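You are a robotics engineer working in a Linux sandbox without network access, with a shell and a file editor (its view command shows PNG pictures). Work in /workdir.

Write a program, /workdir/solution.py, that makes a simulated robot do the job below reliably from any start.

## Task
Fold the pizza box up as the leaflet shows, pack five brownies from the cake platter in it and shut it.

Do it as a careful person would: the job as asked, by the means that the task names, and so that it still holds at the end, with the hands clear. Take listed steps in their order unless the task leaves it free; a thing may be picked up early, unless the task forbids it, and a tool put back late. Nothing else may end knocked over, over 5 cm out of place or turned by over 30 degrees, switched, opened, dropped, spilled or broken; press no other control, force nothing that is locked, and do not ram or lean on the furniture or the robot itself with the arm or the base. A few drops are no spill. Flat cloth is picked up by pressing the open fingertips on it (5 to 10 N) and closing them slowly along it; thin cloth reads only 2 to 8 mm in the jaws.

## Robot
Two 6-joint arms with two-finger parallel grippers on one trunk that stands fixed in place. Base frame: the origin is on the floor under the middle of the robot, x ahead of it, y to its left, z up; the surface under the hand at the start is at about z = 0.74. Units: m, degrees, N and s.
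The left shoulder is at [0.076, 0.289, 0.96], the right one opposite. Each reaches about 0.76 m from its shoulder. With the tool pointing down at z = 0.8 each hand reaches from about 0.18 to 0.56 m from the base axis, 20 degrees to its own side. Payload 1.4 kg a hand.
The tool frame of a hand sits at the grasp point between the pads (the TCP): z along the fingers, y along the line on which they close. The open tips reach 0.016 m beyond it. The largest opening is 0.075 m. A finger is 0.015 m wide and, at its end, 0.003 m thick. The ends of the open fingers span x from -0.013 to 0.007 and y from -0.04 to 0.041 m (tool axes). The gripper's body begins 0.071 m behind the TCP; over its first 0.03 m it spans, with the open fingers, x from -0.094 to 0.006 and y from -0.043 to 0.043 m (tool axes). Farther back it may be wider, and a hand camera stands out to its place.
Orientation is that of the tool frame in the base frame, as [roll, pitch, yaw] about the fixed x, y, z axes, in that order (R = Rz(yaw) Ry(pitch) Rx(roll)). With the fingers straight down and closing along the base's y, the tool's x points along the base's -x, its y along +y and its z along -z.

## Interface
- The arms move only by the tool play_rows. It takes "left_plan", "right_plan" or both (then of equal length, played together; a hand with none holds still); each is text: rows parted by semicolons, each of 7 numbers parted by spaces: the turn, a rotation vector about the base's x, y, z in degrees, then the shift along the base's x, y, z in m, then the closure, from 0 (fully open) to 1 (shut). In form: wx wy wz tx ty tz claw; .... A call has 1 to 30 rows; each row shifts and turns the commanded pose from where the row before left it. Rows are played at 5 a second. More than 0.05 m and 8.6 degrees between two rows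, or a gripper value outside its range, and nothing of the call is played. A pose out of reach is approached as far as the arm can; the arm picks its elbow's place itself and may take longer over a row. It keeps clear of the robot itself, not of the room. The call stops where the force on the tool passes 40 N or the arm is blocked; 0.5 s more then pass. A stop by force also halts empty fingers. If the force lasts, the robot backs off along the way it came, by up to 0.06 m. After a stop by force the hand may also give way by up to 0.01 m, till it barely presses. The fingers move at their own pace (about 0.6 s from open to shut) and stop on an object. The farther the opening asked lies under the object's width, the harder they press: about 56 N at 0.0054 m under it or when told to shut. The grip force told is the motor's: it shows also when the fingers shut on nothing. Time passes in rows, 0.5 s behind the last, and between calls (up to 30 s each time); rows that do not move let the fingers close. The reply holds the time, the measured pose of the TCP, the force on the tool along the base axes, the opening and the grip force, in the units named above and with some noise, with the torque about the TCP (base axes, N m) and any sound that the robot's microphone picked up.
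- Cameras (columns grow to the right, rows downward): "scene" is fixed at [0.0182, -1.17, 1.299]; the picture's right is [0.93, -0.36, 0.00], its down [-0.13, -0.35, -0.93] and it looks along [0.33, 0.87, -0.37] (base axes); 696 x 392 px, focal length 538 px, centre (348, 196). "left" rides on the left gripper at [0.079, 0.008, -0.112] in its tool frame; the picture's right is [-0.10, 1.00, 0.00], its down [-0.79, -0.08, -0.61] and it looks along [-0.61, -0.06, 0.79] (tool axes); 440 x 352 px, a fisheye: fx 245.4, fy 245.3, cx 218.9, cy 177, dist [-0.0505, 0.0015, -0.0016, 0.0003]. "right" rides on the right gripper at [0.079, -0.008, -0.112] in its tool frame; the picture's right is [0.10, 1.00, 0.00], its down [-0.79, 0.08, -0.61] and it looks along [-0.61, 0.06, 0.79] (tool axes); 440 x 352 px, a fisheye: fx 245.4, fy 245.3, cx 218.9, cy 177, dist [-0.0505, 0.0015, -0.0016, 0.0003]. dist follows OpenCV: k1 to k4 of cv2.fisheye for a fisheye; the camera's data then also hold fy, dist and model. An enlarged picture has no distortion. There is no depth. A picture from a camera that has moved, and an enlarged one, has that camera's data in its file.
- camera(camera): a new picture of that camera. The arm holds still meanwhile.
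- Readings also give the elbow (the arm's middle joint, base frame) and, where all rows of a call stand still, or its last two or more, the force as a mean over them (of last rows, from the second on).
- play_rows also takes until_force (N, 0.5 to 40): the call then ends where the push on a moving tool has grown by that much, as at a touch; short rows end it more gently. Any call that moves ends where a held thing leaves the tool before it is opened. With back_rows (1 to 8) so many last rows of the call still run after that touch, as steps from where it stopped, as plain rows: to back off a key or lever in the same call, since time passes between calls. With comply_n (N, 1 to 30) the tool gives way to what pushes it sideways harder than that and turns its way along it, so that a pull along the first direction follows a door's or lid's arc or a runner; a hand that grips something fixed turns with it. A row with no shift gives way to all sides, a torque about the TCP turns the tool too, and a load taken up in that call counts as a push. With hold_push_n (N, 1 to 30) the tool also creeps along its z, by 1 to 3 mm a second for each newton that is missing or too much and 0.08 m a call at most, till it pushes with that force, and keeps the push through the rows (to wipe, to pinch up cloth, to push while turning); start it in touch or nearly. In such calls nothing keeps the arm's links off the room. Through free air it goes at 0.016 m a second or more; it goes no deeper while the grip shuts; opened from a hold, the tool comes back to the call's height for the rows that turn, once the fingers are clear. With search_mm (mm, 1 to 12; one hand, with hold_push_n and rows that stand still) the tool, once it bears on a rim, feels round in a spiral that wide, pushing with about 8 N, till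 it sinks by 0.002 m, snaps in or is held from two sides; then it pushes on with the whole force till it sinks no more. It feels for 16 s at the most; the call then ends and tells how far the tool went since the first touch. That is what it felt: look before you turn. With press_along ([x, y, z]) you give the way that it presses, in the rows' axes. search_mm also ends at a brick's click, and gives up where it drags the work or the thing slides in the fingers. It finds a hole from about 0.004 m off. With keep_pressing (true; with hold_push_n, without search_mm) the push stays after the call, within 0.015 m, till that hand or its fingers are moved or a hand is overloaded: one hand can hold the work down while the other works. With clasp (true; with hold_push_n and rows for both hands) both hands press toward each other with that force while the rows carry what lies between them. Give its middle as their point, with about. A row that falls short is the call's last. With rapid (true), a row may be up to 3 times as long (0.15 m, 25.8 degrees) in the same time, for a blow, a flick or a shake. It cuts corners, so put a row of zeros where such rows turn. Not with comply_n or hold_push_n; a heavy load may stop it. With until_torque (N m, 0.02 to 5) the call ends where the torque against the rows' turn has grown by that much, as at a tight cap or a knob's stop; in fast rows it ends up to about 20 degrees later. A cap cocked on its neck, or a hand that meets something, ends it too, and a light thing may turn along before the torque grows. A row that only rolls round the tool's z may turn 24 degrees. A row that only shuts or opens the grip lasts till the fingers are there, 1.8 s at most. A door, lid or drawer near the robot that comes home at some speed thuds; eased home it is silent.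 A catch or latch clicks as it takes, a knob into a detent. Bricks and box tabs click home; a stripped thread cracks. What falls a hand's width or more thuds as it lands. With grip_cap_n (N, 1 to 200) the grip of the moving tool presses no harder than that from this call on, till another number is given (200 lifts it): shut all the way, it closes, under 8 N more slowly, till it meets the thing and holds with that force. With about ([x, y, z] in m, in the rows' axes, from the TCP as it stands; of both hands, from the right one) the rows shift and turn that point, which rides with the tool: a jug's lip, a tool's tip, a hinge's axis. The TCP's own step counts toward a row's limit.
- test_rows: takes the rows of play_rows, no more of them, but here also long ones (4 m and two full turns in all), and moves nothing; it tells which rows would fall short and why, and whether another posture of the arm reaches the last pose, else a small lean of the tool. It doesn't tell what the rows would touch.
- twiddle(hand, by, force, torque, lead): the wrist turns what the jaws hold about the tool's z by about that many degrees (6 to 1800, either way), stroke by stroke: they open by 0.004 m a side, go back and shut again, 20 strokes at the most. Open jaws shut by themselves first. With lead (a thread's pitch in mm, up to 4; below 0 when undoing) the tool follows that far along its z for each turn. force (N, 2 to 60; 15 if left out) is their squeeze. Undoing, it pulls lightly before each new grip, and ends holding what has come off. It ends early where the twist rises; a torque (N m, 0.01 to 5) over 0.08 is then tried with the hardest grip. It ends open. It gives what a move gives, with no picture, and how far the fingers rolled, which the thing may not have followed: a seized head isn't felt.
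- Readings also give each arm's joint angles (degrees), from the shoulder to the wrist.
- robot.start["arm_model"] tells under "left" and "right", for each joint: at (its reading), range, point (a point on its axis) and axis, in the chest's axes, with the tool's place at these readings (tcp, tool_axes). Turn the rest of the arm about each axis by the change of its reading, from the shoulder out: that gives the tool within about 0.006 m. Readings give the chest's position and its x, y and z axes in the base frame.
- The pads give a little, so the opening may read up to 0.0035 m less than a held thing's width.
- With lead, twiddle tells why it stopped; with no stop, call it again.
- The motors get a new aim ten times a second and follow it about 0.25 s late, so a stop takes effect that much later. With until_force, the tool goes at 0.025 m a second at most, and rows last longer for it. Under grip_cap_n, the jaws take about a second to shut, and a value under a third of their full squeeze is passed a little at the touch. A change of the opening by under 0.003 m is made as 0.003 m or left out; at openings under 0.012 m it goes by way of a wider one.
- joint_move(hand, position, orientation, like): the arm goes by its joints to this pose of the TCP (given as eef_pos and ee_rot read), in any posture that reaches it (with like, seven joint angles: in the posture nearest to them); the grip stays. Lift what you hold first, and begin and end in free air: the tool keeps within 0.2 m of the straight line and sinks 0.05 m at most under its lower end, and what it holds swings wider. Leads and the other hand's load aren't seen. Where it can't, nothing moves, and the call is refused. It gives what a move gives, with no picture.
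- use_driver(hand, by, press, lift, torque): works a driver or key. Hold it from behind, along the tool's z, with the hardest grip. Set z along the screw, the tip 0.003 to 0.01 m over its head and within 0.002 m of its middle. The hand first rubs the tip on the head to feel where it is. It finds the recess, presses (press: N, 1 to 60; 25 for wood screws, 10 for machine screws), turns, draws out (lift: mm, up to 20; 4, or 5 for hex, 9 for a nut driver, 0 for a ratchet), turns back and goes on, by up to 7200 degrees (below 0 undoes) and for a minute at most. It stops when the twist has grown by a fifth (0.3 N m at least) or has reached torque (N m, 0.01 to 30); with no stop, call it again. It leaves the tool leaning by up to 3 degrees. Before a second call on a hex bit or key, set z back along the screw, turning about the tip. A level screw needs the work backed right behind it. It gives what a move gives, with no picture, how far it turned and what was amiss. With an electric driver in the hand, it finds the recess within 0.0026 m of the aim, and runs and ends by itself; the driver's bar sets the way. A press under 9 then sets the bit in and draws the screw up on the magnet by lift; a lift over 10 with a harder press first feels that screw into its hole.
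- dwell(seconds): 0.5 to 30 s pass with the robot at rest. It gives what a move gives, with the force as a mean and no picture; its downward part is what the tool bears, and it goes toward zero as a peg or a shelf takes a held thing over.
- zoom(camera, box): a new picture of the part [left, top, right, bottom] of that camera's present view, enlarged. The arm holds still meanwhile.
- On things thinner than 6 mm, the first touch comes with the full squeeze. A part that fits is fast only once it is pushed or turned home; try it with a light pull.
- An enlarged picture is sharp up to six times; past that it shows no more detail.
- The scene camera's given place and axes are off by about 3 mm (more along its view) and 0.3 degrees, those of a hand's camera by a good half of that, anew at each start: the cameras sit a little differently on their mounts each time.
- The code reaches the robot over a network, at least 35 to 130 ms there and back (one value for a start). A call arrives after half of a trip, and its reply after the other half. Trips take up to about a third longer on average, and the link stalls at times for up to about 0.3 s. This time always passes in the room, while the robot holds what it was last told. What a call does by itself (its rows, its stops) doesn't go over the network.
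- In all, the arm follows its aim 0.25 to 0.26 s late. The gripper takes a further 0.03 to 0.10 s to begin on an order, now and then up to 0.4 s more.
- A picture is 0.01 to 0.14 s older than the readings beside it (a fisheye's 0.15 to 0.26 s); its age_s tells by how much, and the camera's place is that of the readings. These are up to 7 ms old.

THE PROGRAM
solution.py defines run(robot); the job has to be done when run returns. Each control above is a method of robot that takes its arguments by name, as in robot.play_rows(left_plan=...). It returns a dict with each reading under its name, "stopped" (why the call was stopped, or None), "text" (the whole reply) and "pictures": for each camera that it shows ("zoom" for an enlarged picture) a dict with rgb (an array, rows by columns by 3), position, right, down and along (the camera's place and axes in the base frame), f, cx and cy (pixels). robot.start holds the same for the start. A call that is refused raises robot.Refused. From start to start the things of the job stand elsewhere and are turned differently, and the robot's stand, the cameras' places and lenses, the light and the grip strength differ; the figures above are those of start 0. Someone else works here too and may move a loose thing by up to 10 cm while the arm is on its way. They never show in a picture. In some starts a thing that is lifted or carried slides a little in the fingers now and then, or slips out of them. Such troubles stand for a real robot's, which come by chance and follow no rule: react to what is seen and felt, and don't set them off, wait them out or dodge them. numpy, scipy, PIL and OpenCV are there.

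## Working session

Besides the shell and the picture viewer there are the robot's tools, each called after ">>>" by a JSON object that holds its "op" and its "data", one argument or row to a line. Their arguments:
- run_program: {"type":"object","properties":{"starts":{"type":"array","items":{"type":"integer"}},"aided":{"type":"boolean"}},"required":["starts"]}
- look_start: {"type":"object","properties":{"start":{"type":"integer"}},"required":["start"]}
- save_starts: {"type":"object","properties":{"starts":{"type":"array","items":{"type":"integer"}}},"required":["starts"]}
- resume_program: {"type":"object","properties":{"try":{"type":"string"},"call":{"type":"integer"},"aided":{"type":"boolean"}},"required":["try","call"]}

Start 0 reads:
time_s: 0.0
left_eef_pos: [0.3204, 0.089, 0.9537]
left_ee_rot: [-179.4, 0.0, 179.7]
left_contact_force: [0.5, 0.5, 0.0]
left_ft_torque: [0.0, 0.0, 0.02]
left_grip_width: 0.0749
left_gripper_force: 0.0
left_joint angles: [34.6, 21.6, 0.0, 84.8, 73.3, 89.5, 34.2]
left_elbow: [0.1558, 0.2341, 1.2061]
right_eef_pos: [0.3375, -0.2036, 0.953]
right_ee_rot: [179.5, 0.1, 180.0]
right_contact_force: [0.2, -0.3, 0.2]
right_ft_torque: [0.02, 0.0, -0.01]
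right_grip_width: 0.0749
right_gripper_force: 0.0
right_joint angles: [16.5, 13.9, 0.0, 95.1, 70.8, 89.5, 16.5]
right_elbow: [0.14, -0.2759, 1.2161]
chest position: [0.0001, 0.0, 0.9598]
chest axes: [[1.0, 0.0, 0.0], [0.0, 1.0, 0.0], [0.0, 0.0, 1.0]]
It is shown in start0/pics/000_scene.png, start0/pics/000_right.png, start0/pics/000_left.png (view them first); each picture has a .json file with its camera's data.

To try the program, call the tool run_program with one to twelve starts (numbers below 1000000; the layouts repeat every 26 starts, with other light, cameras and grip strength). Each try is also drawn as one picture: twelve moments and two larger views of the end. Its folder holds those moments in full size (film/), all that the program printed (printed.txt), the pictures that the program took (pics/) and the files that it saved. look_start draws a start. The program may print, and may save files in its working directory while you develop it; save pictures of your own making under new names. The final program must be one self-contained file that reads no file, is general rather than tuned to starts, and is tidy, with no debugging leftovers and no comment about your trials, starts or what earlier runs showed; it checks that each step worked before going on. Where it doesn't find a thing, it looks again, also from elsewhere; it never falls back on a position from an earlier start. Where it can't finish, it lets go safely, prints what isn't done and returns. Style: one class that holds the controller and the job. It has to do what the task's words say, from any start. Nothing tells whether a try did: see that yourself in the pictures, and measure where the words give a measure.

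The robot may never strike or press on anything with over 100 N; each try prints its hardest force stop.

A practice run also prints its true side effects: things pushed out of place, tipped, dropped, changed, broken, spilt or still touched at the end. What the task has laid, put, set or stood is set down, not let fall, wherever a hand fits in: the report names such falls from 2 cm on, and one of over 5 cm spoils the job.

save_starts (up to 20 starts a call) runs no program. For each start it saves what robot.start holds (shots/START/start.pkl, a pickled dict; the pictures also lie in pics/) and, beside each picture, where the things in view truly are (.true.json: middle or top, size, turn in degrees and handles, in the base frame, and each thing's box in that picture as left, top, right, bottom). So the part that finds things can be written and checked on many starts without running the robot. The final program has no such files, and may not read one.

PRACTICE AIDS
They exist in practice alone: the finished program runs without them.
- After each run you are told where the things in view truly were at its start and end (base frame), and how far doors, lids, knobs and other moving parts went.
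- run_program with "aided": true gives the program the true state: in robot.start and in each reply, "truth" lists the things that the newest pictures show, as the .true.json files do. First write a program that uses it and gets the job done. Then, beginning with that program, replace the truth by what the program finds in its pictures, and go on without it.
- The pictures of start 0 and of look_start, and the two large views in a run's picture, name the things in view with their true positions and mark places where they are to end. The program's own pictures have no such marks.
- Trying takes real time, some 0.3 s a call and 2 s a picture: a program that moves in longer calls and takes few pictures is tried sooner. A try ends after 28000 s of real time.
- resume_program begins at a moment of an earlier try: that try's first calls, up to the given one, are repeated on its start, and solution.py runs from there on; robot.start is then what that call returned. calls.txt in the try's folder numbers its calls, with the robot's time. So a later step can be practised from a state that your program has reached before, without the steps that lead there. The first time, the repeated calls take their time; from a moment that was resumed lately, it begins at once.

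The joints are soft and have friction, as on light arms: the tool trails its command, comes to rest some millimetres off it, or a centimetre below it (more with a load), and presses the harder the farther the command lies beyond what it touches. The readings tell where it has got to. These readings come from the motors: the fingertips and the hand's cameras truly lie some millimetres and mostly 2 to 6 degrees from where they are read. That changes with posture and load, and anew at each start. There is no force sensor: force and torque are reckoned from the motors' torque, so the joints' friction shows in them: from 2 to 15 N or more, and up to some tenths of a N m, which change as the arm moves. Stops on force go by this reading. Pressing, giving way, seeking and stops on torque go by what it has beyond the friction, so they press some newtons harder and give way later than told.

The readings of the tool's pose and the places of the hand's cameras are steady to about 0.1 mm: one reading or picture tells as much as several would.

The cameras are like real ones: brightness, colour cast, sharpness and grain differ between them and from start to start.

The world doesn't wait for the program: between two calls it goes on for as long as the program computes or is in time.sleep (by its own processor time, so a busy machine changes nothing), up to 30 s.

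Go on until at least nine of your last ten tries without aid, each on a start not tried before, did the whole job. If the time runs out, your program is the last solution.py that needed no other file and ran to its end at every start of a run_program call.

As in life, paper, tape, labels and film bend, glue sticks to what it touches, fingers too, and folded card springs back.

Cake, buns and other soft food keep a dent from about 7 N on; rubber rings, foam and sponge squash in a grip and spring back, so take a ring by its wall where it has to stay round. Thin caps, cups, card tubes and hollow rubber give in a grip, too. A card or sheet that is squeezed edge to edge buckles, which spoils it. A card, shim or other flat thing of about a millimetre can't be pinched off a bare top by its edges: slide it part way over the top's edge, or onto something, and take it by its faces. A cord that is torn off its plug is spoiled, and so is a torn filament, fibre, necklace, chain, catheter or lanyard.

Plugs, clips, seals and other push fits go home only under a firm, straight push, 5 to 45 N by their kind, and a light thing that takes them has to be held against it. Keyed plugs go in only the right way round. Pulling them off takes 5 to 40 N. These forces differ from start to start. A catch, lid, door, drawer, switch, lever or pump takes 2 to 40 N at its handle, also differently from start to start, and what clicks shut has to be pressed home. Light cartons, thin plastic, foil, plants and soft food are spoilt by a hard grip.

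```bash
cd /workdir; ls -laR . | head -50; cat start0/pics/*.json; nproc; free -g; python3 -V
```

```text
.:
total 16
drwxr-xr-x  4 agent agent 4096 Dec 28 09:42 .
drwxr-xr-x 22 root  root  4096 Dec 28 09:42 ..
drwxr-xr-x  2 agent agent 4096 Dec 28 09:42 pics
drwxr-xr-x  3 agent agent 4096 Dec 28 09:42 start0

./pics:
total 8
drwxr-xr-x 2 agent agent 4096 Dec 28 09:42 .
drwxr-xr-x 4 agent agent 4096 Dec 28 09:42 ..

./start0:
total 12
drwxr-xr-x 3 agent agent 4096 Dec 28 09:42 .
drwxr-xr-x 4 agent agent 4096 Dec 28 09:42 ..
drwxr-xr-x 2 agent agent 4096 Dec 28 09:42 pics

./start0/pics:
total 912
drwxr-xr-x 2 agent agent   4096 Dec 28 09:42 .
drwxr-xr-x 3 agent agent   4096 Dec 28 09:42 ..
-rw-r--r-- 1 agent agent    277 Jan  1  1970 000_left.json
-rw-r--r-- 1 agent agent 225485 Jan  1  1970 000_left.png
-rw-r--r-- 1 agent agent    276 Jan  1  1970 000_right.json
-rw-r--r-- 1 agent agent 232600 Jan  1  1970 000_right.png
-rw-r--r-- 1 agent agent    195 Jan  1  1970 000_scene.json
-rw-r--r-- 1 agent agent 449305 Jan  1  1970 000_scene.png
{"position": [0.2409, 0.0978, 1.0674], "right": [0.1025, 0.9947, -0.0092], "down": [0.7865, -0.0754, 0.6129], "along": [0.6089, -0.0701, -0.7901], "f": 245.4, "cx": 218.9, "cy": 177.0, "fy": 245.3, "dist": [-0.0505, 0.0015, -0.0016, 0.0003], "model": "fisheye", "age_s": 0.207}{"position": [0.2586, -0.2126, 1.0655], "right": [-0.0978, 0.9951, 0.0095], "down": [0.7865, 0.0714, 0.6134], "along": [0.6098, 0.0675, -0.7897], "f": 245.4, "cx": 218.9, "cy": 177.0, "fy": 245.3, "dist": [-0.0505, 0.0015, -0.0016, 0.0003], "model": "fisheye", "age_s": 0.191}{"position": [0.0182, -1.17, 1.299], "right": [0.9345, -0.3559, 0.0], "down": [-0.1328, -0.3488, -0.9277], "along": [0.3302, 0.867, -0.3732], "f": 538.5, "cx": 348.0, "cy": 196.0, "age_s": 0.065}2
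               total        used        free      shared  buff/cache   available
Mem:               3           0           3           0           0           3
Swap:              0           0           0
Python 3.13.15
```

View /workdir/start0/pics/000_scene.png

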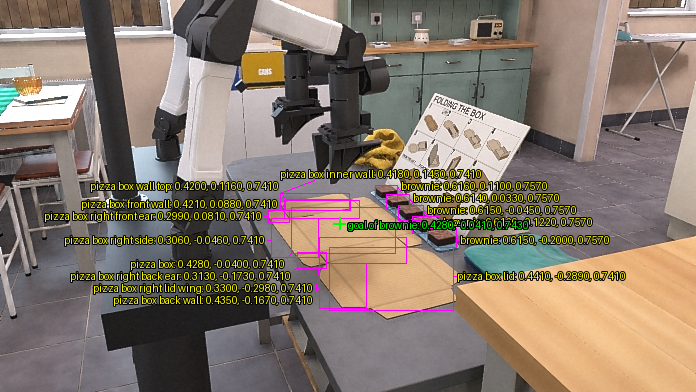

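View /workdir/start0/pics/000_right.png

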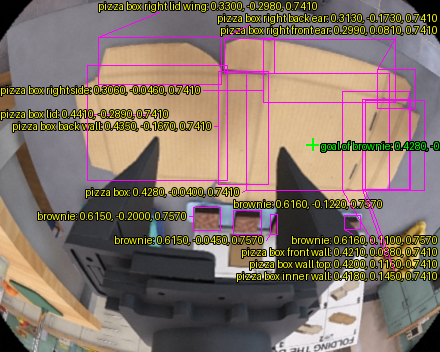

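View /workdir/start0/pics/000_left.png

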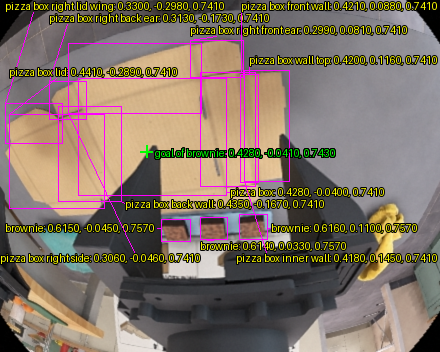

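>>> {"op": "save_starts", "data": {
  "starts": [0,1,2,3,4,5,6,7,8,9,10,11,12,13,14,15,16,17,18,19]
}}

```text
shots/0: start.pkl, pics/000_scene.true.json, pics/000_right.true.json, pics/000_left.true.json
shots/1: start.pkl, pics/000_scene.true.json, pics/000_right.true.json, pics/000_left.true.json
shots/2: start.pkl, pics/000_scene.true.json, pics/000_right.true.json, pics/000_left.true.json
shots/3: start.pkl, pics/000_scene.true.json, pics/000_right.true.json, pics/000_left.true.json
shots/4: start.pkl, pics/000_scene.true.json, pics/000_right.true.json, pics/000_left.true.json
shots/5: start.pkl, pics/000_scene.true.json, pics/000_right.true.json, pics/000_left.true.json
shots/6: start.pkl, pics/000_scene.true.json, pics/000_right.true.json, pics/000_left.true.json
shots/7: start.pkl, pics/000_scene.true.json, pics/000_right.true.json, pics/000_left.true.json
shots/8: start.pkl, pics/000_scene.true.json, pics/000_right.true.json, pics/000_left.true.json
shots/9: start.pkl, pics/000_scene.true.json, pics/000_right.true.json, pics/000_left.true.json
shots/10: start.pkl, pics/000_scene.true.json, pics/000_right.true.json, pics/000_left.true.json
shots/11: start.pkl, pics/000_scene.true.json, pics/000_right.true.json, pics/000_left.true.json
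shots/12: start.pkl, pics/000_scene.true.json, pics/000_right.true.json, pics/000_left.true.json
shots/13: start.pkl, pics/000_scene.true.json, pics/000_right.true.json, pics/000_left.true.json
shots/14: start.pkl, pics/000_scene.true.json, pics/000_right.true.json, pics/000_left.true.json
shots/15: start.pkl, pics/000_scene.true.json, pics/000_right.true.json, pics/000_left.true.json
shots/16: start.pkl, pics/000_scene.true.json, pics/000_right.true.json, pics/000_left.true.json
shots/17: start.pkl, pics/000_scene.true.json, pics/000_right.true.json, pics/000_left.true.json
shots/18: start.pkl, pics/000_scene.true.json, pics/000_right.true.json, pics/000_left.true.json
shots/19: start.pkl, pics/000_scene.true.json, pics/000_right.true.json, pics/000_left.true.json
```

>>> {"op": "save_starts", "data": {
  "starts": [20,21,22,23,24,25]
}}

```text
shots/20: start.pkl, pics/000_scene.true.json, pics/000_right.true.json, pics/000_left.true.json
shots/21: start.pkl, pics/000_scene.true.json, pics/000_right.true.json, pics/000_left.true.json
shots/22: start.pkl, pics/000_scene.true.json, pics/000_right.true.json, pics/000_left.true.json
shots/23: start.pkl, pics/000_scene.true.json, pics/000_right.true.json, pics/000_left.true.json
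shots/24: start.pkl, pics/000_scene.true.json, pics/000_right.true.json, pics/000_left.true.json
shots/25: start.pkl, pics/000_scene.true.json, pics/000_right.true.json, pics/000_left.true.json
```

```bash
cd /workdir; ls shots/0 shots/0/pics; cat shots/0/pics/000_scene.true.json; echo; python3 -c "
import pickle
d=pickle.load(open('shots/0/start.pkl','rb'))
for k,v in d.items():
    if k=='pictures':
        for c,p in v.items(): print(c,{a:(b if a!='rgb' else b.shape) for a,b in p.items()})
    else: print(k,repr(v))
"; pip list 2>/dev/null
```

```text
shots/0:
pics
start.pkl

shots/0/pics:
000_left.json
000_left.png
000_left.true.json
000_right.json
000_right.png
000_right.true.json
000_scene.json
000_scene.png
000_scene.true.json
{"time_s": 0.0, "things": [{"name": "pizza box", "centre": [0.428, -0.04, 0.741], "size": [0.193, 0.203, 0.003], "yaw": -177.0, "tilt": 0, "foot_top_z": [0.74, 0.743], "box": [291, 207, 395, 253]}, {"name": "brownie", "centre": [0.615, -0.2, 0.757], "size": [0.048, 0.048, 0.02], "yaw": -87.0, "tilt": 0, "foot_top_z": [0.747, 0.767], "box": [427, 228, 456, 247]}, {"name": "pizza box inside", "top": [0.428, -0.041, 0.743], "size": [0.166, 0.166], "yaw": -177.0}, {"name": "brownie", "centre": [0.616, -0.122, 0.757], "size": [0.048, 0.048, 0.02], "yaw": -88.0, "tilt": 0, "foot_top_z": [0.747, 0.767], "box": [412, 216, 439, 233]}, {"name": "brownie", "centre": [0.614, 0.033, 0.757], "size": [0.048, 0.048, 0.02], "yaw": -92.0, "tilt": 0, "foot_top_z": [0.747, 0.767], "box": [386, 194, 409, 209]}, {"name": "brownie", "centre": [0.616, 0.11, 0.757], "size": [0.048, 0.048, 0.02], "yaw": -87.0, "tilt": 0, "foot_top_z": [0.747, 0.767], "box": [375, 185, 397, 199]}, {"name": "brownie", "centre": [0.615, -0.045, 0.757], "size": [0.048, 0.048, 0.02], "yaw":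 -91.0, "tilt": 0, "foot_top_z": [0.747, 0.767], "box": [398, 205, 423, 220]}, {"name": "pizza box right front ear", "centre": [0.299, 0.081, 0.741], "handles": [[0.302, 0.104, 0.741]], "moves": "turns", "axis": [1.0, 0.05, 0.0], "pivot": [0.3, 0.052, 0.741], "now": -0.0, "shut_open": [90.0, 0.0], "box": [268, 210, 289, 222]}, {"name": "pizza box right back ear", "centre": [0.313, -0.173, 0.741], "handles": [[0.318, -0.194, 0.741]], "moves": "turns", "axis": [-1.0, -0.05, 0.0], "pivot": [0.311, -0.144, 0.741], "now": 0.0, "shut_open": [90.0, 0.0], "box": [297, 252, 326, 268]}, {"name": "pizza box right lid wing", "centre": [0.33, -0.298, 0.741], "handles": [[0.315, -0.31, 0.741]], "moves": "turns", "axis": [-0.05, 1.0, 0.0], "pivot": [0.35, -0.294, 0.741], "now": 0.0, "shut_open": [90.0, 0.0], "box": [319, 263, 366, 308]}, {"name": "pizza box back wall", "centre": [0.435, -0.167, 0.741], "moves": "turns", "axis": [-1.0, -0.05, 0.0], "pivot": [0.434, -0.141, 0.741], "now": -0.0, "shut_open": [90.0, 0.0], "box": [319, 237, 406, 263]}, {"name": "pizza box front wall", "centre": [0.421, 0.088, 0.741], "moves": "turns", "axis": [1.0, 0.05, 0.0], "pivot": [0.423, 0.062, 0.741], "now": -0.0, "shut_open": [90.0, 0.0], "box": [284, 200, 359, 218]}, {"name": "pizza box wall top", "centre": [0.42, 0.116, 0.741], "moves": "turns", "axis": [1.0, 0.05, 0.0], "pivot": [0.42, 0.113, 0.741], "now": -0.0, "shut_open": [90.0, 0.0], "box": [285, 199, 350, 210]}, {"name": "pizza box inner wall", "centre": [0.418, 0.145, 0.741], "handles": [[0.417, 0.162, 0.741]], "moves": "turns", "axis": [1.0, 0.05, 0.0], "pivot": [0.42, 0.12, 0.741], "now": 0.0, "shut_open": [90.0, 0.0], "box": [280, 193, 349, 210]}, {"name": "pizza box lid", "centre": [0.441, -0.289, 0.741], "moves": "turns", "axis": [-1.0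, -0.05, 0.0], "pivot": [0.436, -0.192, 0.741], "now": 0.0, "shut_open": [90.0, 0.0], "box": [329, 247, 453, 310]}, {"name": "pizza box right side", "centre": [0.306, -0.046, 0.741], "moves": "turns", "axis": [-0.05, 1.0, 0.0], "pivot": [0.332, -0.045, 0.741], "now": 0.0, "shut_open": [90.0, 0.0], "box": [271, 218, 318, 257]}]}
stopped None
text 'time_s: 0.0\nleft_eef_pos: [0.3204, 0.089, 0.9537]\nleft_ee_rot: [-179.4, 0.0, 179.7]\nleft_contact_force: [0.5, 0.5, 0.0]\nleft_ft_torque: [0.0, 0.0, 0.02]\nleft_grip_width: 0.0749\nleft_gripper_force: 0.0\nleft_joint angles: [34.6, 21.6, 0.0, 84.8, 73.3, 89.5, 34.2]\nleft_elbow: [0.1558, 0.2341, 1.2061]\nright_eef_pos: [0.3375, -0.2036, 0.953]\nright_ee_rot: [179.5, 0.1, 180.0]\nright_contact_force: [0.2, -0.3, 0.2]\nright_ft_torque: [0.02, 0.0, -0.01]\nright_grip_width: 0.0749\nright_gripper_force: 0.0\nright_joint angles: [16.5, 13.9, 0.0, 95.1, 70.8, 89.5, 16.5]\nright_elbow: [0.14, -0.2759, 1.2161]\nchest position: [0.0001, 0.0, 0.9598]\nchest axes: [[1.0, 0.0, 0.0], [0.0, 1.0, 0.0], [0.0, 0.0, 1.0]]'
time_s 0.0
left_eef_pos [0.3204, 0.089, 0.9537]
left_ee_rot [-179.4, 0.0, 179.7]
left_contact_force [0.5, 0.5, 0.0]
left_ft_torque [0.0, 0.0, 0.02]
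left_grip_width 0.0749
left_gripper_force 0.0
left_joint angles [34.6, 21.6, 0.0, 84.8, 73.3, 89.5, 34.2]
left_elbow [0.1558, 0.2341, 1.2061]
right_eef_pos [0.3375, -0.2036, 0.953]
right_ee_rot [179.5, 0.1, 180.0]
right_contact_force [0.2, -0.3, 0.2]
right_ft_torque [0.02, 0.0, -0.01]
right_grip_width 0.0749
right_gripper_force 0.0
right_joint angles [16.5, 13.9, 0.0, 95.1, 70.8, 89.5, 16.5]
right_elbow [0.14, -0.2759, 1.2161]
chest position [0.0001, 0.0, 0.9598]
chest axes [[1.0, 0.0, 0.0], [0.0, 1.0, 0.0], [0.0, 0.0, 1.0]]
scene {'position': array([ 0.0182, -1.17  ,  1.299 ]), 'right': array([ 0.9345, -0.3559,  0.    ]), 'down': array([-0.1328, -0.3488, -0.9277]), 'along': array([ 0.3302,  0.867 , -0.3732]), 'f': 538.5, 'cx': 348.0, 'cy': 196.0, 'age_s': 0.065, 'rgb': (392, 696, 3)}
right {'position': array([ 0.2586, -0.2126,  1.0655]), 'right': array([-0.0978,  0.9951,  0.0095]), 'down': array([0.7865, 0.0714, 0.6134]), 'along': array([ 0.6098,  0.0675, -0.7897]), 'f': 245.4, 'cx': 218.9, 'cy': 177.0, 'fy': 245.3, 'dist': array([-0.0505,  0.0015, -0.0016,  0.0003]), 'model': 'fisheye', 'age_s': 0.191, 'rgb': (352, 440, 3)}
left {'position': array([0.2409, 0.0978, 1.0674]), 'right': array([ 0.1025,  0.9947, -0.0092]), 'down': array([ 0.7865, -0.0754,  0.6129]), 'along': array([ 0.6089, -0.0701, -0.7901]), 'f': 245.4, 'cx': 218.9, 'cy': 177.0, 'fy': 245.3, 'dist': array([-0.0505,  0.0015, -0.0016,  0.0003]), 'model': 'fisheye', 'age_s': 0.207, 'rgb': (352, 440, 3)}
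arm_model {'left': {'at': [34.57, 21.57, 0.0, 84.81, 73.27, 89.53, 34.23], 'range': [[-148.0, 173.0], [-88.0, 118.0], [0.0, 0.0], [2.0, 175.0], [-88.0, 88.0], [2.0, 178.0], [-118.0, 118.0]], 'point': [[0.06, 0.3, -0.0409], [0.0765, 0.2886, 0.0], [0.0765, 0.2886, 0.0], [0.1564, 0.2336, 0.2455], [0.3638, 0.0906, 0.234], [0.3968, 0.0679, 0.1603], [0.3642, 0.09, 0.1247]], 'axis': [[0.0, 0.0, -1.0], [0.5675, 0.8234, 0.0], [0.0, 0.0, 0.0], [0.5675, 0.8234, 0.0], [0.5675, 0.8234, 0.0], [0.8234, -0.5674, 0.0062], [-0.0005, 0.0103, 0.9999]], 'slides': [False, False, False, False, False, False, False], 'tcp': [0.3203, 0.0889, -0.0063], 'tool_axes': [[-1.0, 0.0059, -0.0006], [0.0059, 0.9999, -0.0103], [0.0005, -0.0103, -0.9999]]}, 'right': {'at': [16.45, 13.87, 0.0, 95.12, 70.8, 89.54, 16.48], 'range': [[-148.0, 173.0], [-88.0, 118.0], [0.0, 0.0], [2.0, 175.0], [-88.0, 88.0], [2.0, 178.0], [-118.0, 118.0]], 'point': [[0.06, -0.3, -0.0409], [0.0792, -0.2943, 0.0], [0.0792, -0.2943, 0.0], [0.1399, -0.2764, 0.2563], [0.3808, -0.2052, 0.2333], [0.4189, -0.194, 0.1595], [0.3811, -0.2049, 0.124]], 'axis': [[0.0, 0.0, 1.0], [-0.2832, 0.9591, 0.0], [0.0, 0.0, 0.0], [-0.2832, 0.9591, 0.0], [-0.2832, 0.9591, 0.0], [-0.9591, -0.2832, -0.0036], [0.0012, 0.0088, -1.0]], 'slides': [False, False, False, False, False, False, False], 'tcp': [0.3373, -0.2037, -0.007], 'tool_axes': [[-1.0, 0.0005, -0.0012], [0.0005, 1.0, 0.0088], [0.0012, 0.0088, -1.0]]}}
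```

View /workdir/shots/0/pics/000_scene.png

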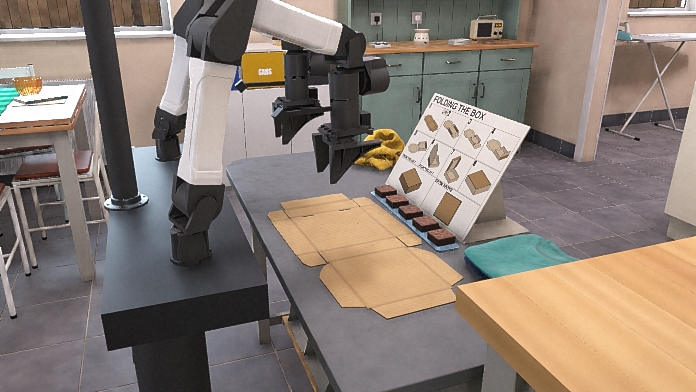

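```bash
cd /workdir; cat > solution.py <<'EOF'
from PIL import Image
def run(robot):
    def sv(r,n):
        p=r['pictures']['zoom']; Image.fromarray(p['rgb']).save(n+'.png'); print(n,{k:v for k,v in p.items() if k!='rgb'},p['rgb'].shape)
    sv(robot.zoom(camera='scene',box=[380,85,540,245]),'leaf')
    sv(robot.zoom(camera='scene',box=[400,90,530,165]),'leaf1')
    sv(robot.zoom(camera='scene',box=[385,145,510,240]),'leaf2')
    sv(robot.zoom(camera='scene',box=[255,180,475,330]),'box')
    sv(robot.zoom(camera='left',box=[0,20,330,260]),'lbox')
    sv(robot.zoom(camera='right',box=[60,20,440,260]),'rbox')
    print(robot.start.get('truth'))
    print([m for m in dir(robot) if not m.startswith('_')])
EOF
python3 - <<'EOF'
import json,glob
for s in range(26):
    T={}
    br=[]
    for c in ['scene','left','right']:
        for t in json.load(open(f'shots/{s}/pics/000_{c}.true.json'))['things']:
            if t['name']=='brownie':
                if t['centre'] not in [b['centre'] for b in br]: br.append(t)
            else: T[t['name']]=t
    b=T['pizza box']
    print(s,b['centre'],b['size'],b['yaw'],T['pizza box inside']['size'],len(T),len(br),br[0]['size'],sorted([(x['centre'][1],x['centre'][0],x['yaw']) for x in br]))
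    if s<3: print(list(T))
EOF
python3 - <<'EOF'
from PIL import Image
im=Image.new('RGB',(464*4,300*7))
for s in range(26):
    im.paste(Image.open(f'/workdir/shots/{s}/pics/000_scene.png').resize((464,261)),(464*(s%4),261*(s//4)))
im.crop((0,0,464*4,261*7)).save('/tmp/all.png')
EOF
```

```text
0 [0.428, -0.04, 0.741] [0.193, 0.203, 0.003] -177.0 [0.166, 0.166] 11 5 [0.048, 0.048, 0.02] [(-0.2, 0.615, -87.0), (-0.122, 0.616, -88.0), (-0.045, 0.615, -91.0), (0.033, 0.614, -92.0), (0.11, 0.616, -87.0)]
['pizza box', 'pizza box inside', 'pizza box right front ear', 'pizza box right back ear', 'pizza box right lid wing', 'pizza box back wall', 'pizza box front wall', 'pizza box wall top', 'pizza box inner wall', 'pizza box lid', 'pizza box right side']
1 [0.325, -0.022, 0.741] [0.193, 0.203, 0.003] 175.0 [0.166, 0.166] 11 5 [0.048, 0.048, 0.02] [(-0.15, 0.565, -87.0), (-0.072, 0.566, -88.0), (0.005, 0.565, -91.0), (0.083, 0.564, -92.0), (0.16, 0.566, -87.0)]
['pizza box', 'pizza box inside', 'pizza box inner wall', 'pizza box wall top', 'pizza box front wall', 'pizza box left front ear', 'pizza box right front ear', 'pizza box back wall', 'pizza box lid', 'pizza box right back ear', 'pizza box left back ear']
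2 [0.351, -0.021, 0.741] [0.193, 0.203, 0.003] 173.0 [0.166, 0.166] 11 5 [0.048, 0.048, 0.02] [(-0.241, 0.562, -87.0), (-0.164, 0.563, -88.0), (-0.086, 0.562, -91.0), (-0.009, 0.561, -92.0), (0.069, 0.562, -87.0)]
['pizza box', 'pizza box inside', 'pizza box right front ear', 'pizza box right side', 'pizza box front wall', 'pizza box lid flap', 'pizza box wall top', 'pizza box inner wall', 'pizza box right back ear', 'pizza box back wall', 'pizza box right lid wing']
3 [0.379, -0.087, 0.741] [0.193, 0.203, 0.003] 165.0 [0.166, 0.166] 11 5 [0.048, 0.048, 0.02] [(-0.2, 0.615, -87.0), (-0.122, 0.616, -88.0), (-0.045, 0.615, -91.0), (0.033, 0.614, -92.0), (0.11, 0.616, -87.0)]
4 [0.474, 0.182, 0.741] [0.193, 0.203, 0.003] 177.0 [0.166, 0.166] 11 5 [0.048, 0.048, 0.02] [(-0.1, 0.665, -87.0), (-0.022, 0.666, -88.0), (0.055, 0.665, -91.0), (0.133, 0.664, -92.0), (0.21, 0.666, -87.0)]
5 [0.426, -0.003, 0.741] [0.193, 0.203, 0.003] -179.0 [0.166, 0.166] 11 5 [0.048, 0.048, 0.02] [(-0.2, 0.615, -87.0), (-0.122, 0.616, -88.0), (-0.045, 0.615, -91.0), (0.033, 0.614, -92.0), (0.11, 0.616, -87.0)]
6 [0.28, -0.1, 0.741] [0.193, 0.203, 0.003] -169.0 [0.166, 0.166] 11 5 [0.048, 0.048, 0.02] [(-0.25, 0.515, -87.0), (-0.172, 0.516, -88.0), (-0.095, 0.515, -91.0), (-0.017, 0.514, -92.0), (0.06, 0.516, -87.0)]
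7 [0.446, 0.147, 0.741] [0.193, 0.203, 0.003] 180.0 [0.166, 0.166] 11 5 [0.048, 0.048, 0.02] [(-0.1, 0.665, -87.0), (-0.022, 0.666, -88.0), (0.055, 0.665, -91.0), (0.133, 0.664, -92.0), (0.21, 0.666, -87.0)]
8 [0.287, -0.085, 0.741] [0.193, 0.203, 0.003] 171.0 [0.166, 0.166] 11 5 [0.048, 0.048, 0.02] [(-0.25, 0.515, -87.0), (-0.172, 0.516, -88.0), (-0.095, 0.515, -91.0), (-0.017, 0.514, -92.0), (0.06, 0.516, -87.0)]
9 [0.357, 0.06, 0.741] [0.193, 0.203, 0.003] -178.0 [0.166, 0.166] 11 5 [0.048, 0.048, 0.02] [(-0.1, 0.565, -87.0), (-0.022, 0.566, -88.0), (0.055, 0.565, -91.0), (0.133, 0.564, -92.0), (0.21, 0.566, -87.0)]
10 [0.449, 0.012, 0.741] [0.193, 0.203, 0.003] -172.0 [0.166, 0.166] 11 5 [0.048, 0.048, 0.02] [(-0.15, 0.665, -87.0), (-0.072, 0.666, -88.0), (0.005, 0.665, -91.0), (0.083, 0.664, -92.0), (0.16, 0.666, -87.0)]
11 [0.392, -0.055, 0.741] [0.193, 0.203, 0.003] 168.0 [0.166, 0.166] 11 5 [0.048, 0.048, 0.02] [(-0.25, 0.615, -87.0), (-0.172, 0.616, -88.0), (-0.095, 0.615, -91.0), (-0.017, 0.614, -92.0), (0.06, 0.616, -87.0)]
12 [0.377, 0.054, 0.741] [0.193, 0.203, 0.003] -174.0 [0.166, 0.166] 11 5 [0.048, 0.048, 0.02] [(-0.1, 0.565, -87.0), (-0.022, 0.566, -88.0), (0.055, 0.565, -91.0), (0.133, 0.564, -92.0), (0.21, 0.566, -87.0)]
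13 [0.476, -0.11, 0.741] [0.193, 0.203, 0.003] 174.0 [0.166, 0.166] 11 5 [0.048, 0.048, 0.02] [(-0.25, 0.715, -87.0), (-0.172, 0.716, -88.0), (-0.095, 0.715, -91.0), (-0.017, 0.714, -92.0), (0.06, 0.716, -87.0)]
14 [0.338, -0.104, 0.741] [0.193, 0.203, 0.003] 168.0 [0.166, 0.166] 11 5 [0.048, 0.048, 0.02] [(-0.244, 0.563, -86.0), (-0.167, 0.563, -87.0), (-0.089, 0.561, -90.0), (-0.012, 0.56, -91.0), (0.066, 0.561, -86.0)]
15 [0.395, 0.103, 0.741] [0.193, 0.203, 0.003] 157.0 [0.166, 0.166] 11 5 [0.048, 0.048, 0.02] [(-0.15, 0.615, -87.0), (-0.072, 0.616, -88.0), (0.005, 0.615, -91.0), (0.083, 0.614, -92.0), (0.16, 0.616, -87.0)]
16 [0.37, 0.018, 0.741] [0.193, 0.203, 0.003] -167.0 [0.166, 0.166] 11 5 [0.048, 0.048, 0.02] [(-0.15, 0.615, -87.0), (-0.072, 0.616, -88.0), (0.005, 0.615, -91.0), (0.083, 0.614, -92.0), (0.16, 0.616, -87.0)]
17 [0.391, -0.064, 0.741] [0.193, 0.203, 0.003] -167.0 [0.166, 0.166] 11 5 [0.048, 0.048, 0.02] [(-0.2, 0.615, -87.0), (-0.122, 0.616, -88.0), (-0.045, 0.615, -91.0), (0.033, 0.614, -92.0), (0.11, 0.616, -87.0)]
18 [0.406, 0.026, 0.741] [0.193, 0.203, 0.003] 170.0 [0.166, 0.166] 11 5 [0.048, 0.048, 0.02] [(-0.141, 0.61, -87.0), (-0.063, 0.611, -88.0), (0.014, 0.61, -91.0), (0.092, 0.609, -92.0), (0.169, 0.611, -87.0)]
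19 [0.327, -0.082, 0.741] [0.193, 0.203, 0.003] 174.0 [0.166, 0.166] 11 5 [0.048, 0.048, 0.02] [(-0.2, 0.565, -87.0), (-0.122, 0.566, -88.0), (-0.045, 0.565, -91.0), (0.033, 0.564, -92.0), (0.11, 0.566, -87.0)]
20 [0.376, 0.053, 0.741] [0.193, 0.203, 0.003] -179.0 [0.166, 0.166] 11 5 [0.048, 0.048, 0.02] [(-0.15, 0.615, -87.0), (-0.072, 0.616, -88.0), (0.005, 0.615, -91.0), (0.083, 0.614, -92.0), (0.16, 0.616, -87.0)]
21 [0.449, -0.026, 0.741] [0.193, 0.203, 0.003] -179.0 [0.166, 0.166] 11 5 [0.048, 0.048, 0.02] [(-0.25, 0.665, -87.0), (-0.172, 0.666, -88.0), (-0.095, 0.665, -91.0), (-0.017, 0.664, -92.0), (0.06, 0.666, -87.0)]
22 [0.32, 0.05, 0.741] [0.193, 0.203, 0.003] 170.0 [0.166, 0.166] 11 5 [0.048, 0.048, 0.02] [(-0.2, 0.515, -87.0), (-0.122, 0.516, -88.0), (-0.045, 0.515, -91.0), (0.033, 0.514, -92.0), (0.11, 0.516, -87.0)]
23 [0.452, 0.036, 0.741] [0.193, 0.203, 0.003] 173.0 [0.166, 0.166] 11 5 [0.048, 0.048, 0.02] [(-0.1, 0.665, -87.0), (-0.022, 0.666, -88.0), (0.055, 0.665, -91.0), (0.133, 0.664, -92.0), (0.21, 0.666, -87.0)]
24 [0.446, -0.017, 0.741] [0.193, 0.203, 0.003] 164.0 [0.166, 0.166] 11 5 [0.048, 0.048, 0.02] [(-0.25, 0.665, -87.0), (-0.172, 0.666, -88.0), (-0.095, 0.665, -91.0), (-0.017, 0.664, -92.0), (0.06, 0.666, -87.0)]
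25 [0.44, -0.189, 0.741] [0.193, 0.203, 0.003] -170.0 [0.166, 0.166] 11 5 [0.048, 0.048, 0.02] [(-0.3, 0.665, -87.0), (-0.222, 0.666, -88.0), (-0.145, 0.665, -91.0), (-0.067, 0.664, -92.0), (0.01, 0.666, -87.0)]
```

>>> {"op": "run_program", "data": {
  "starts": [0],
  "aided": true
}}

```text
start 0: the program ran to its end; ended at 2 s after 6 calls; force stops 0; side effects: none; picture: runs/003_start0/film.png
truly, at the start (base frame, m): pizza box middle [0.428, -0.04, 0.741], turned -177.0 degrees; brownie middle [0.615, -0.2, 0.757], turned -87.0 degrees; pizza box inside top [0.428, -0.041, 0.743], turned -177.0 degrees; brownie middle [0.616, -0.122, 0.757], turned -88.0 degrees; brownie middle [0.614, 0.033, 0.757], turned -92.0 degrees; brownie middle [0.616, 0.11, 0.757], turned -87.0 degrees; brownie middle [0.615, -0.045, 0.757], turned -91.0 degrees; pizza box right front ear middle [0.299, 0.081, 0.741], turned to -0.0 degrees (shut 90.0, open 0.0); pizza box right back ear middle [0.313, -0.173, 0.741], turned to 0.0 degrees (shut 90.0, open 0.0); pizza box right lid wing middle [0.33, -0.298, 0.741], turned to 0.0 degrees (shut 90.0, open 0.0); pizza box back wall middle [0.435, -0.167, 0.741], turned to -0.0 degrees (shut 90.0, open 0.0); pizza box front wall middle [0.421, 0.088, 0.741], turned to -0.0 degrees (shut 90.0, open 0.0); pizza box wall top middle [0.42, 0.116, 0.741], turned to -0.0 degrees (shut 90.0, open 0.0); pizza box inner wall middle [0.418, 0.145, 0.741], turned to 0.0 degrees (shut 90.0, open 0.0); pizza box lid middle [0.441, -0.289, 0.741], turned to 0.0 degrees (shut 90.0, open 0.0); pizza box right side middle [0.306, -0.046, 0.741], turned to 0.0 degrees (shut 90.0, open 0.0)
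truly, at the end (base frame, m): pizza box middle [0.428, -0.04, 0.741], turned -177.0 degrees; brownie middle [0.615, -0.2, 0.757], turned -87.0 degrees; pizza box inside top [0.428, -0.041, 0.743], turned -177.0 degrees; brownie middle [0.616, -0.122, 0.757], turned -88.0 degrees; brownie middle [0.614, 0.033, 0.757], turned -92.0 degrees; brownie middle [0.616, 0.11, 0.757], turned -87.0 degrees; brownie middle [0.615, -0.045, 0.757], turned -91.0 degrees; pizza box right front ear middle [0.299, 0.081, 0.741], turned to -0.0 degrees (shut 90.0, open 0.0); pizza box right back ear middle [0.313, -0.173, 0.741], turned to 0.0 degrees (shut 90.0, open 0.0); pizza box right lid wing middle [0.33, -0.298, 0.741], turned to 0.0 degrees (shut 90.0, open 0.0); pizza box back wall middle [0.435, -0.167, 0.741], turned to -0.0 degrees (shut 90.0, open 0.0); pizza box front wall middle [0.421, 0.088, 0.741], turned to -0.0 degrees (shut 90.0, open 0.0); pizza box wall top middle [0.42, 0.116, 0.741], turned to -0.0 degrees (shut 90.0, open 0.0); pizza box inner wall middle [0.418, 0.145, 0.741], turned to 0.0 degrees (shut 90.0, open 0.0); pizza box lid middle [0.441, -0.289, 0.741], turned to 0.0 degrees (shut 90.0, open 0.0); pizza box right side middle [0.306, -0.046, 0.741], turned to 0.0 degrees (shut 90.0, open 0.0)
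truly, parts that move: pizza box right front ear turns from 90 (shut) to 0 (open) degrees: -0 at the start, -0 to -0 on the way, -0 at the end; pizza box right back ear turns from 90 (shut) to 0 (open) degrees: 0 at the start, 0 to 0 on the way, 0 at the end; pizza box right lid wing turns from 90 (shut) to 0 (open) degrees: 0 at the start, 0 to 0 on the way, 0 at the end; pizza box back wall turns from 90 (shut) to 0 (open) degrees: -0 at the start, -0 to -0 on the way, -0 at the end; pizza box front wall turns from 90 (shut) to 0 (open) degrees: -0 at the start, -0 to -0 on the way, -0 at the end; pizza box wall top turns from 90 (shut) to 0 (open) degrees: -0 at the start, -0 to -0 on the way, -0 at the end; pizza box inner wall turns from 90 (shut) to 0 (open) degrees: 0 at the start, 0 to 0 on the way, 0 at the end; pizza box lid turns from 90 (shut) to 0 (open) degrees: 0 at the start, 0 to 0 on the way, 0 at the end
'foot_top_z': [0.747, 0.767]}, {'name': 'pizza box inside', 'top': [0.428, -0.041, 0.743], 'size': [0.166, 0.166], 'yaw': -177.0}, {'name': 'brownie', 'centre': [0.616, -0.122, 0.757], 'size': [0.048, 0.048, 0.02], 'yaw': -88.0, 'tilt': 0, 'foot_top_z': [0.747, 0.767]}, {'name': 'brownie', 'centre': [0.614, 0.033, 0.757], 'size': [0.048, 0.048, 0.02], 'yaw': -92.0, 'tilt': 0, 'foot_top_z': [0.747, 0.767]}, {'name': 'brownie', 'centre': [0.616, 0.11, 0.757], 'size': [0.048, 0.048, 0.02], 'yaw': -87.0, 'tilt': 0, 'foot_top_z': [0.747, 0.767]}, {'name': 'brownie', 'centre': [0.615, -0.045, 0.757], 'size': [0.048, 0.048, 0.02], 'yaw': -91.0, 'tilt': 0, 'foot_top_z': [0.747, 0.767]}, {'name': 'pizza box right front ear', 'centre': [0.299, 0.081, 0.741], 'handles': [[0.302, 0.104, 0.741]], 'moves': 'turns', 'axis': [1.0, 0.05, 0.0], 'pivot': [0.3, 0.052, 0.741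], 'now': -0.0, 'shut_open': [90.0, 0.0]}, {'name': 'pizza box right back ear', 'centre': [0.313, -0.173, 0.741], 'handles': [[0.318, -0.194, 0.741]], 'moves': 'turns', 'axis': [-1.0, -0.05, 0.0], 'pivot': [0.311, -0.144, 0.741], 'now': 0.0, 'shut_open': [90.0, 0.0]}, {'name': 'pizza box right lid wing', 'centre': [0.33, -0.298, 0.741], 'handles': [[0.315, -0.31, 0.741]], 'moves': 'turns', 'axis': [-0.05, 1.0, 0.0], 'pivot': [0.35, -0.294, 0.741], 'now': 0.0, 'shut_open': [90.0, 0.0]}, {'name': 'pizza box back wall', 'centre': [0.435, -0.167, 0.741], 'moves': 'turns', 'axis': [-1.0, -0.05, 0.0], 'pivot': [0.434, -0.141, 0.741], 'now': -0.0, 'shut_open': [90.0, 0.0]}, {'name': 'pizza box front wall', 'centre': [0.421, 0.088, 0.741], 'moves': 'turns', 'axis': [1.0, 0.05, 0.0], 'pivot': [0.423, 0.062, 0.741], 'now': -0.0, 'shut_open': [90.0, 0.0]}, {'name': 'pizza box wall top', 'centre': [0.42, 0.116, 0.741], 'moves': 'turns', 'axis': [1.0, 0.05, 0.0], 'pivot': [0.42, 0.113, 0.741], 'now': -0.0, 'shut_open': [90.0, 0.0]}, {'name': 'pizza box inner wall', 'centre': [0.418, 0.145, 0.741], 'handles': [[0.417, 0.162, 0.741]], 'moves': 'turns', 'axis': [1.0, 0.05, 0.0], 'pivot': [0.42, 0.12, 0.741], 'now': 0.0, 'shut_open': [90.0, 0.0]}, {'name': 'pizza box lid', 'centre': [0.441, -0.289, 0.741], 'moves': 'turns', 'axis': [-1.0, -0.05, 0.0], 'pivot': [0.436, -0.192, 0.741], 'now': 0.0, 'shut_open': [90.0, 0.0]}, {'name': 'pizza box right side', 'centre': [0.306, -0.046, 0.741], 'moves': 'turns', 'axis': [-0.05, 1.0, 0.0], 'pivot': [0.332, -0.045, 0.741], 'now': 0.0, 'shut_open': [90.0, 0.0]}]
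['Refused', 'start']
```

View /tmp/all.png

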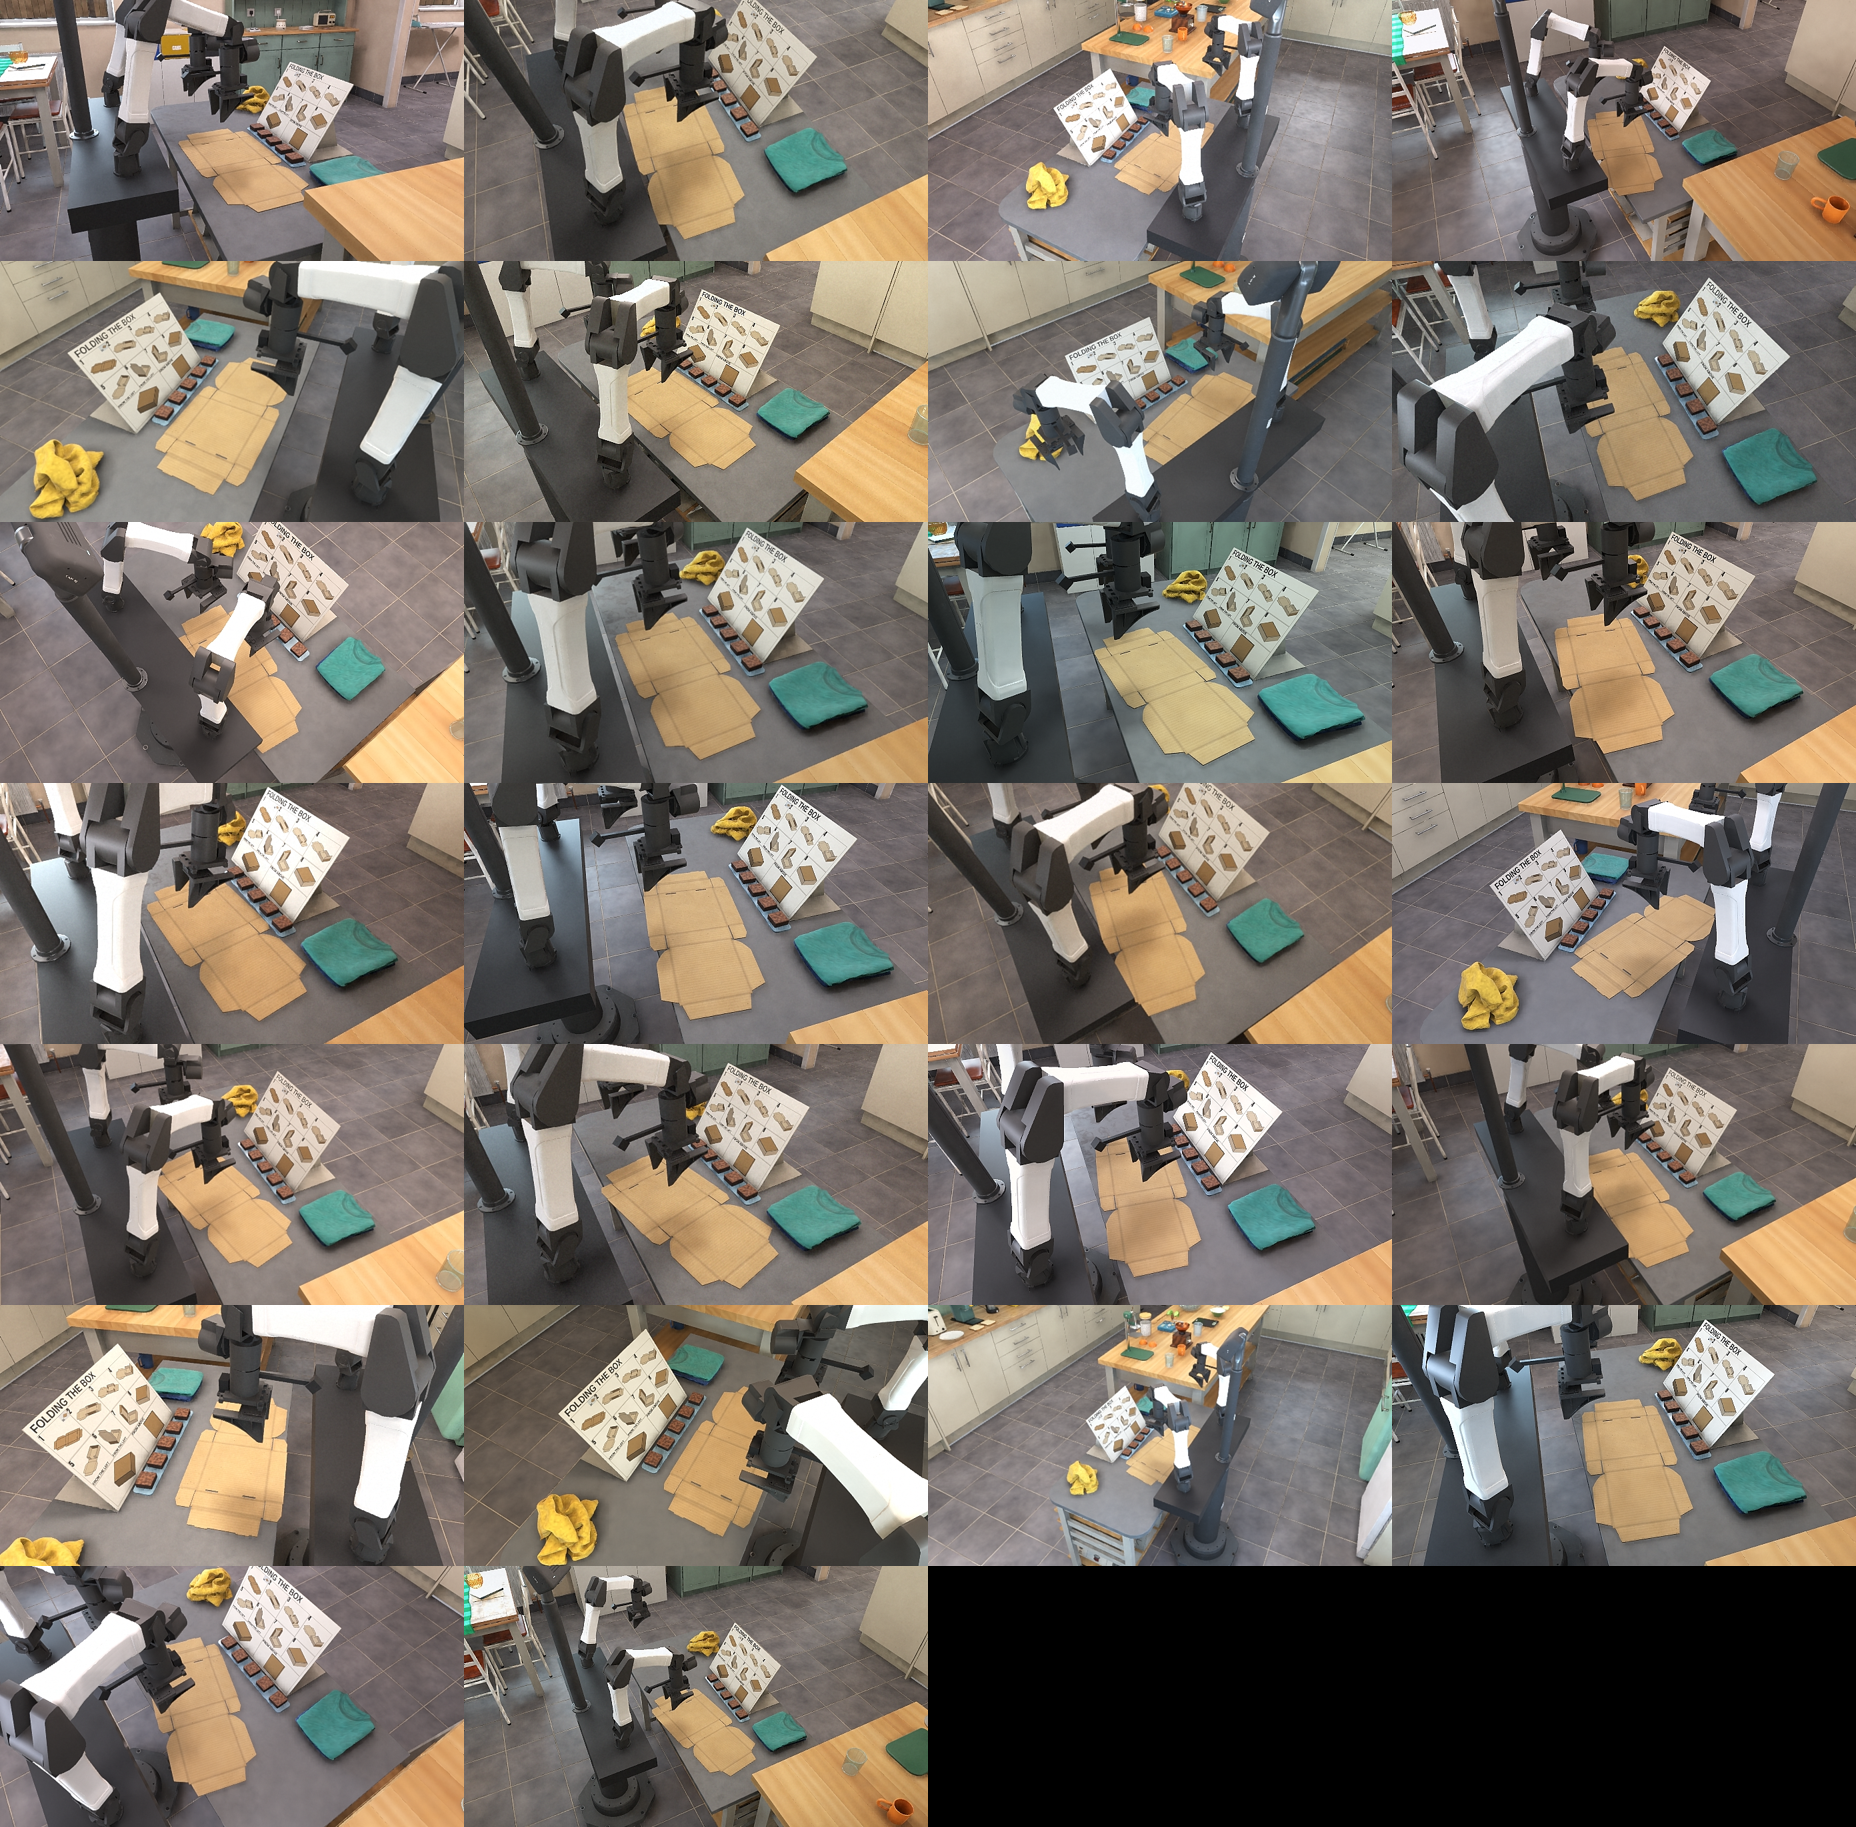

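```bash
cd /workdir; ls -R runs/003_start0 | head -60; cat runs/003_start0/calls.txt; head -c 1500 runs/003_start0/printed.txt
```

```text
runs/003_start0:
box.png
calls.txt
film
film.png
lbox.png
leaf.png
leaf1.png
leaf2.png
pics
printed.txt
rbox.png
solution.py

runs/003_start0/film:
00_0s.png
01_0s.png
02_0s.png
03_0s.png
04_0s.png
05_0s.png
06_2s.png
07_2s.png
08_2s.png
09_2s.png
10_2s.png
11_2s.png

runs/003_start0/pics:
000_left.json
000_left.png
000_right.json
000_right.png
000_scene.json
000_scene.png
001_zoom.json
001_zoom.png
002_zoom.json
002_zoom.png
003_zoom.json
003_zoom.png
004_zoom.json
004_zoom.png
005_zoom.json
005_zoom.png
006_zoom.json
006_zoom.png
1 0.1 s zoom
2 0.4 s zoom
3 0.8 s zoom
4 1.1 s zoom
5 1.4 s zoom
6 1.7 s zoom
leaf {'position': array([ 0.0182, -1.17  ,  1.299 ]), 'right': array([ 0.9345, -0.3559,  0.    ]), 'down': array([-0.1328, -0.3488, -0.9277]), 'along': array([ 0.3302,  0.867 , -0.3732]), 'f': 1319.3, 'cx': 73.6, 'cy': 271.9, 'age_s': 0.079} (392, 696, 3)
leaf1 {'position': array([ 0.0182, -1.17  ,  1.299 ]), 'right': array([ 0.9345, -0.3559,  0.    ]), 'down': array([-0.1328, -0.3488, -0.9277]), 'along': array([ 0.3302,  0.867 , -0.3732]), 'f': 2814.6, 'cx': -263.5, 'cy': 554.0, 'age_s': 0.097} (392, 696, 3)
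leaf2 {'position': array([ 0.0182, -1.17  ,  1.299 ]), 'right': array([ 0.9345, -0.3559,  0.    ]), 'down': array([-0.1328, -0.3488, -0.9277]), 'along': array([ 0.3302,  0.867 , -0.3732]), 'f': 2222.0, 'cx': -62.6, 'cy': 210.4, 'age_s': 0.095} (392, 696, 3)
box {'position': array([ 0.0182, -1.17  ,  1.299 ]), 'right': array([ 0.9345, -0.3559,  0.    ]), 'down': array([-0.1328, -0.3488, -0.9277]), 'along': array([ 0.3302,  0.867 , -0.3732]), 'f': 1407.3, 'cx': 303.6, 'cy': 41.8, 'age_s': 0.084} (392, 696, 3)
lbox {'position': array([0.241 , 0.0979, 1.0674]), 'right': array([ 0.1024,  0.9947, -0.0094]), 'down': array([ 0.7866, -0.0751,  0.6129]), 'along': array([ 0.6089, -0.0702, -0.7901]), 'f': 159.9, 'cx': 342.7, 'cy': 342.7, 'age_s': 0.211} (440, 440, 3)
rbox {'position': array([ 0.2586, -0.2127,  1.0655]), 'right': array([-0.0971,  0.9952,  0.0097]), 'down': array([0.7866, 0.0707, 0.6134]), 'along': array([ 0.6098,  0.0672, -0.7897]), 'f': 139.8, 'cx': 140.0, 'cy': 299
```

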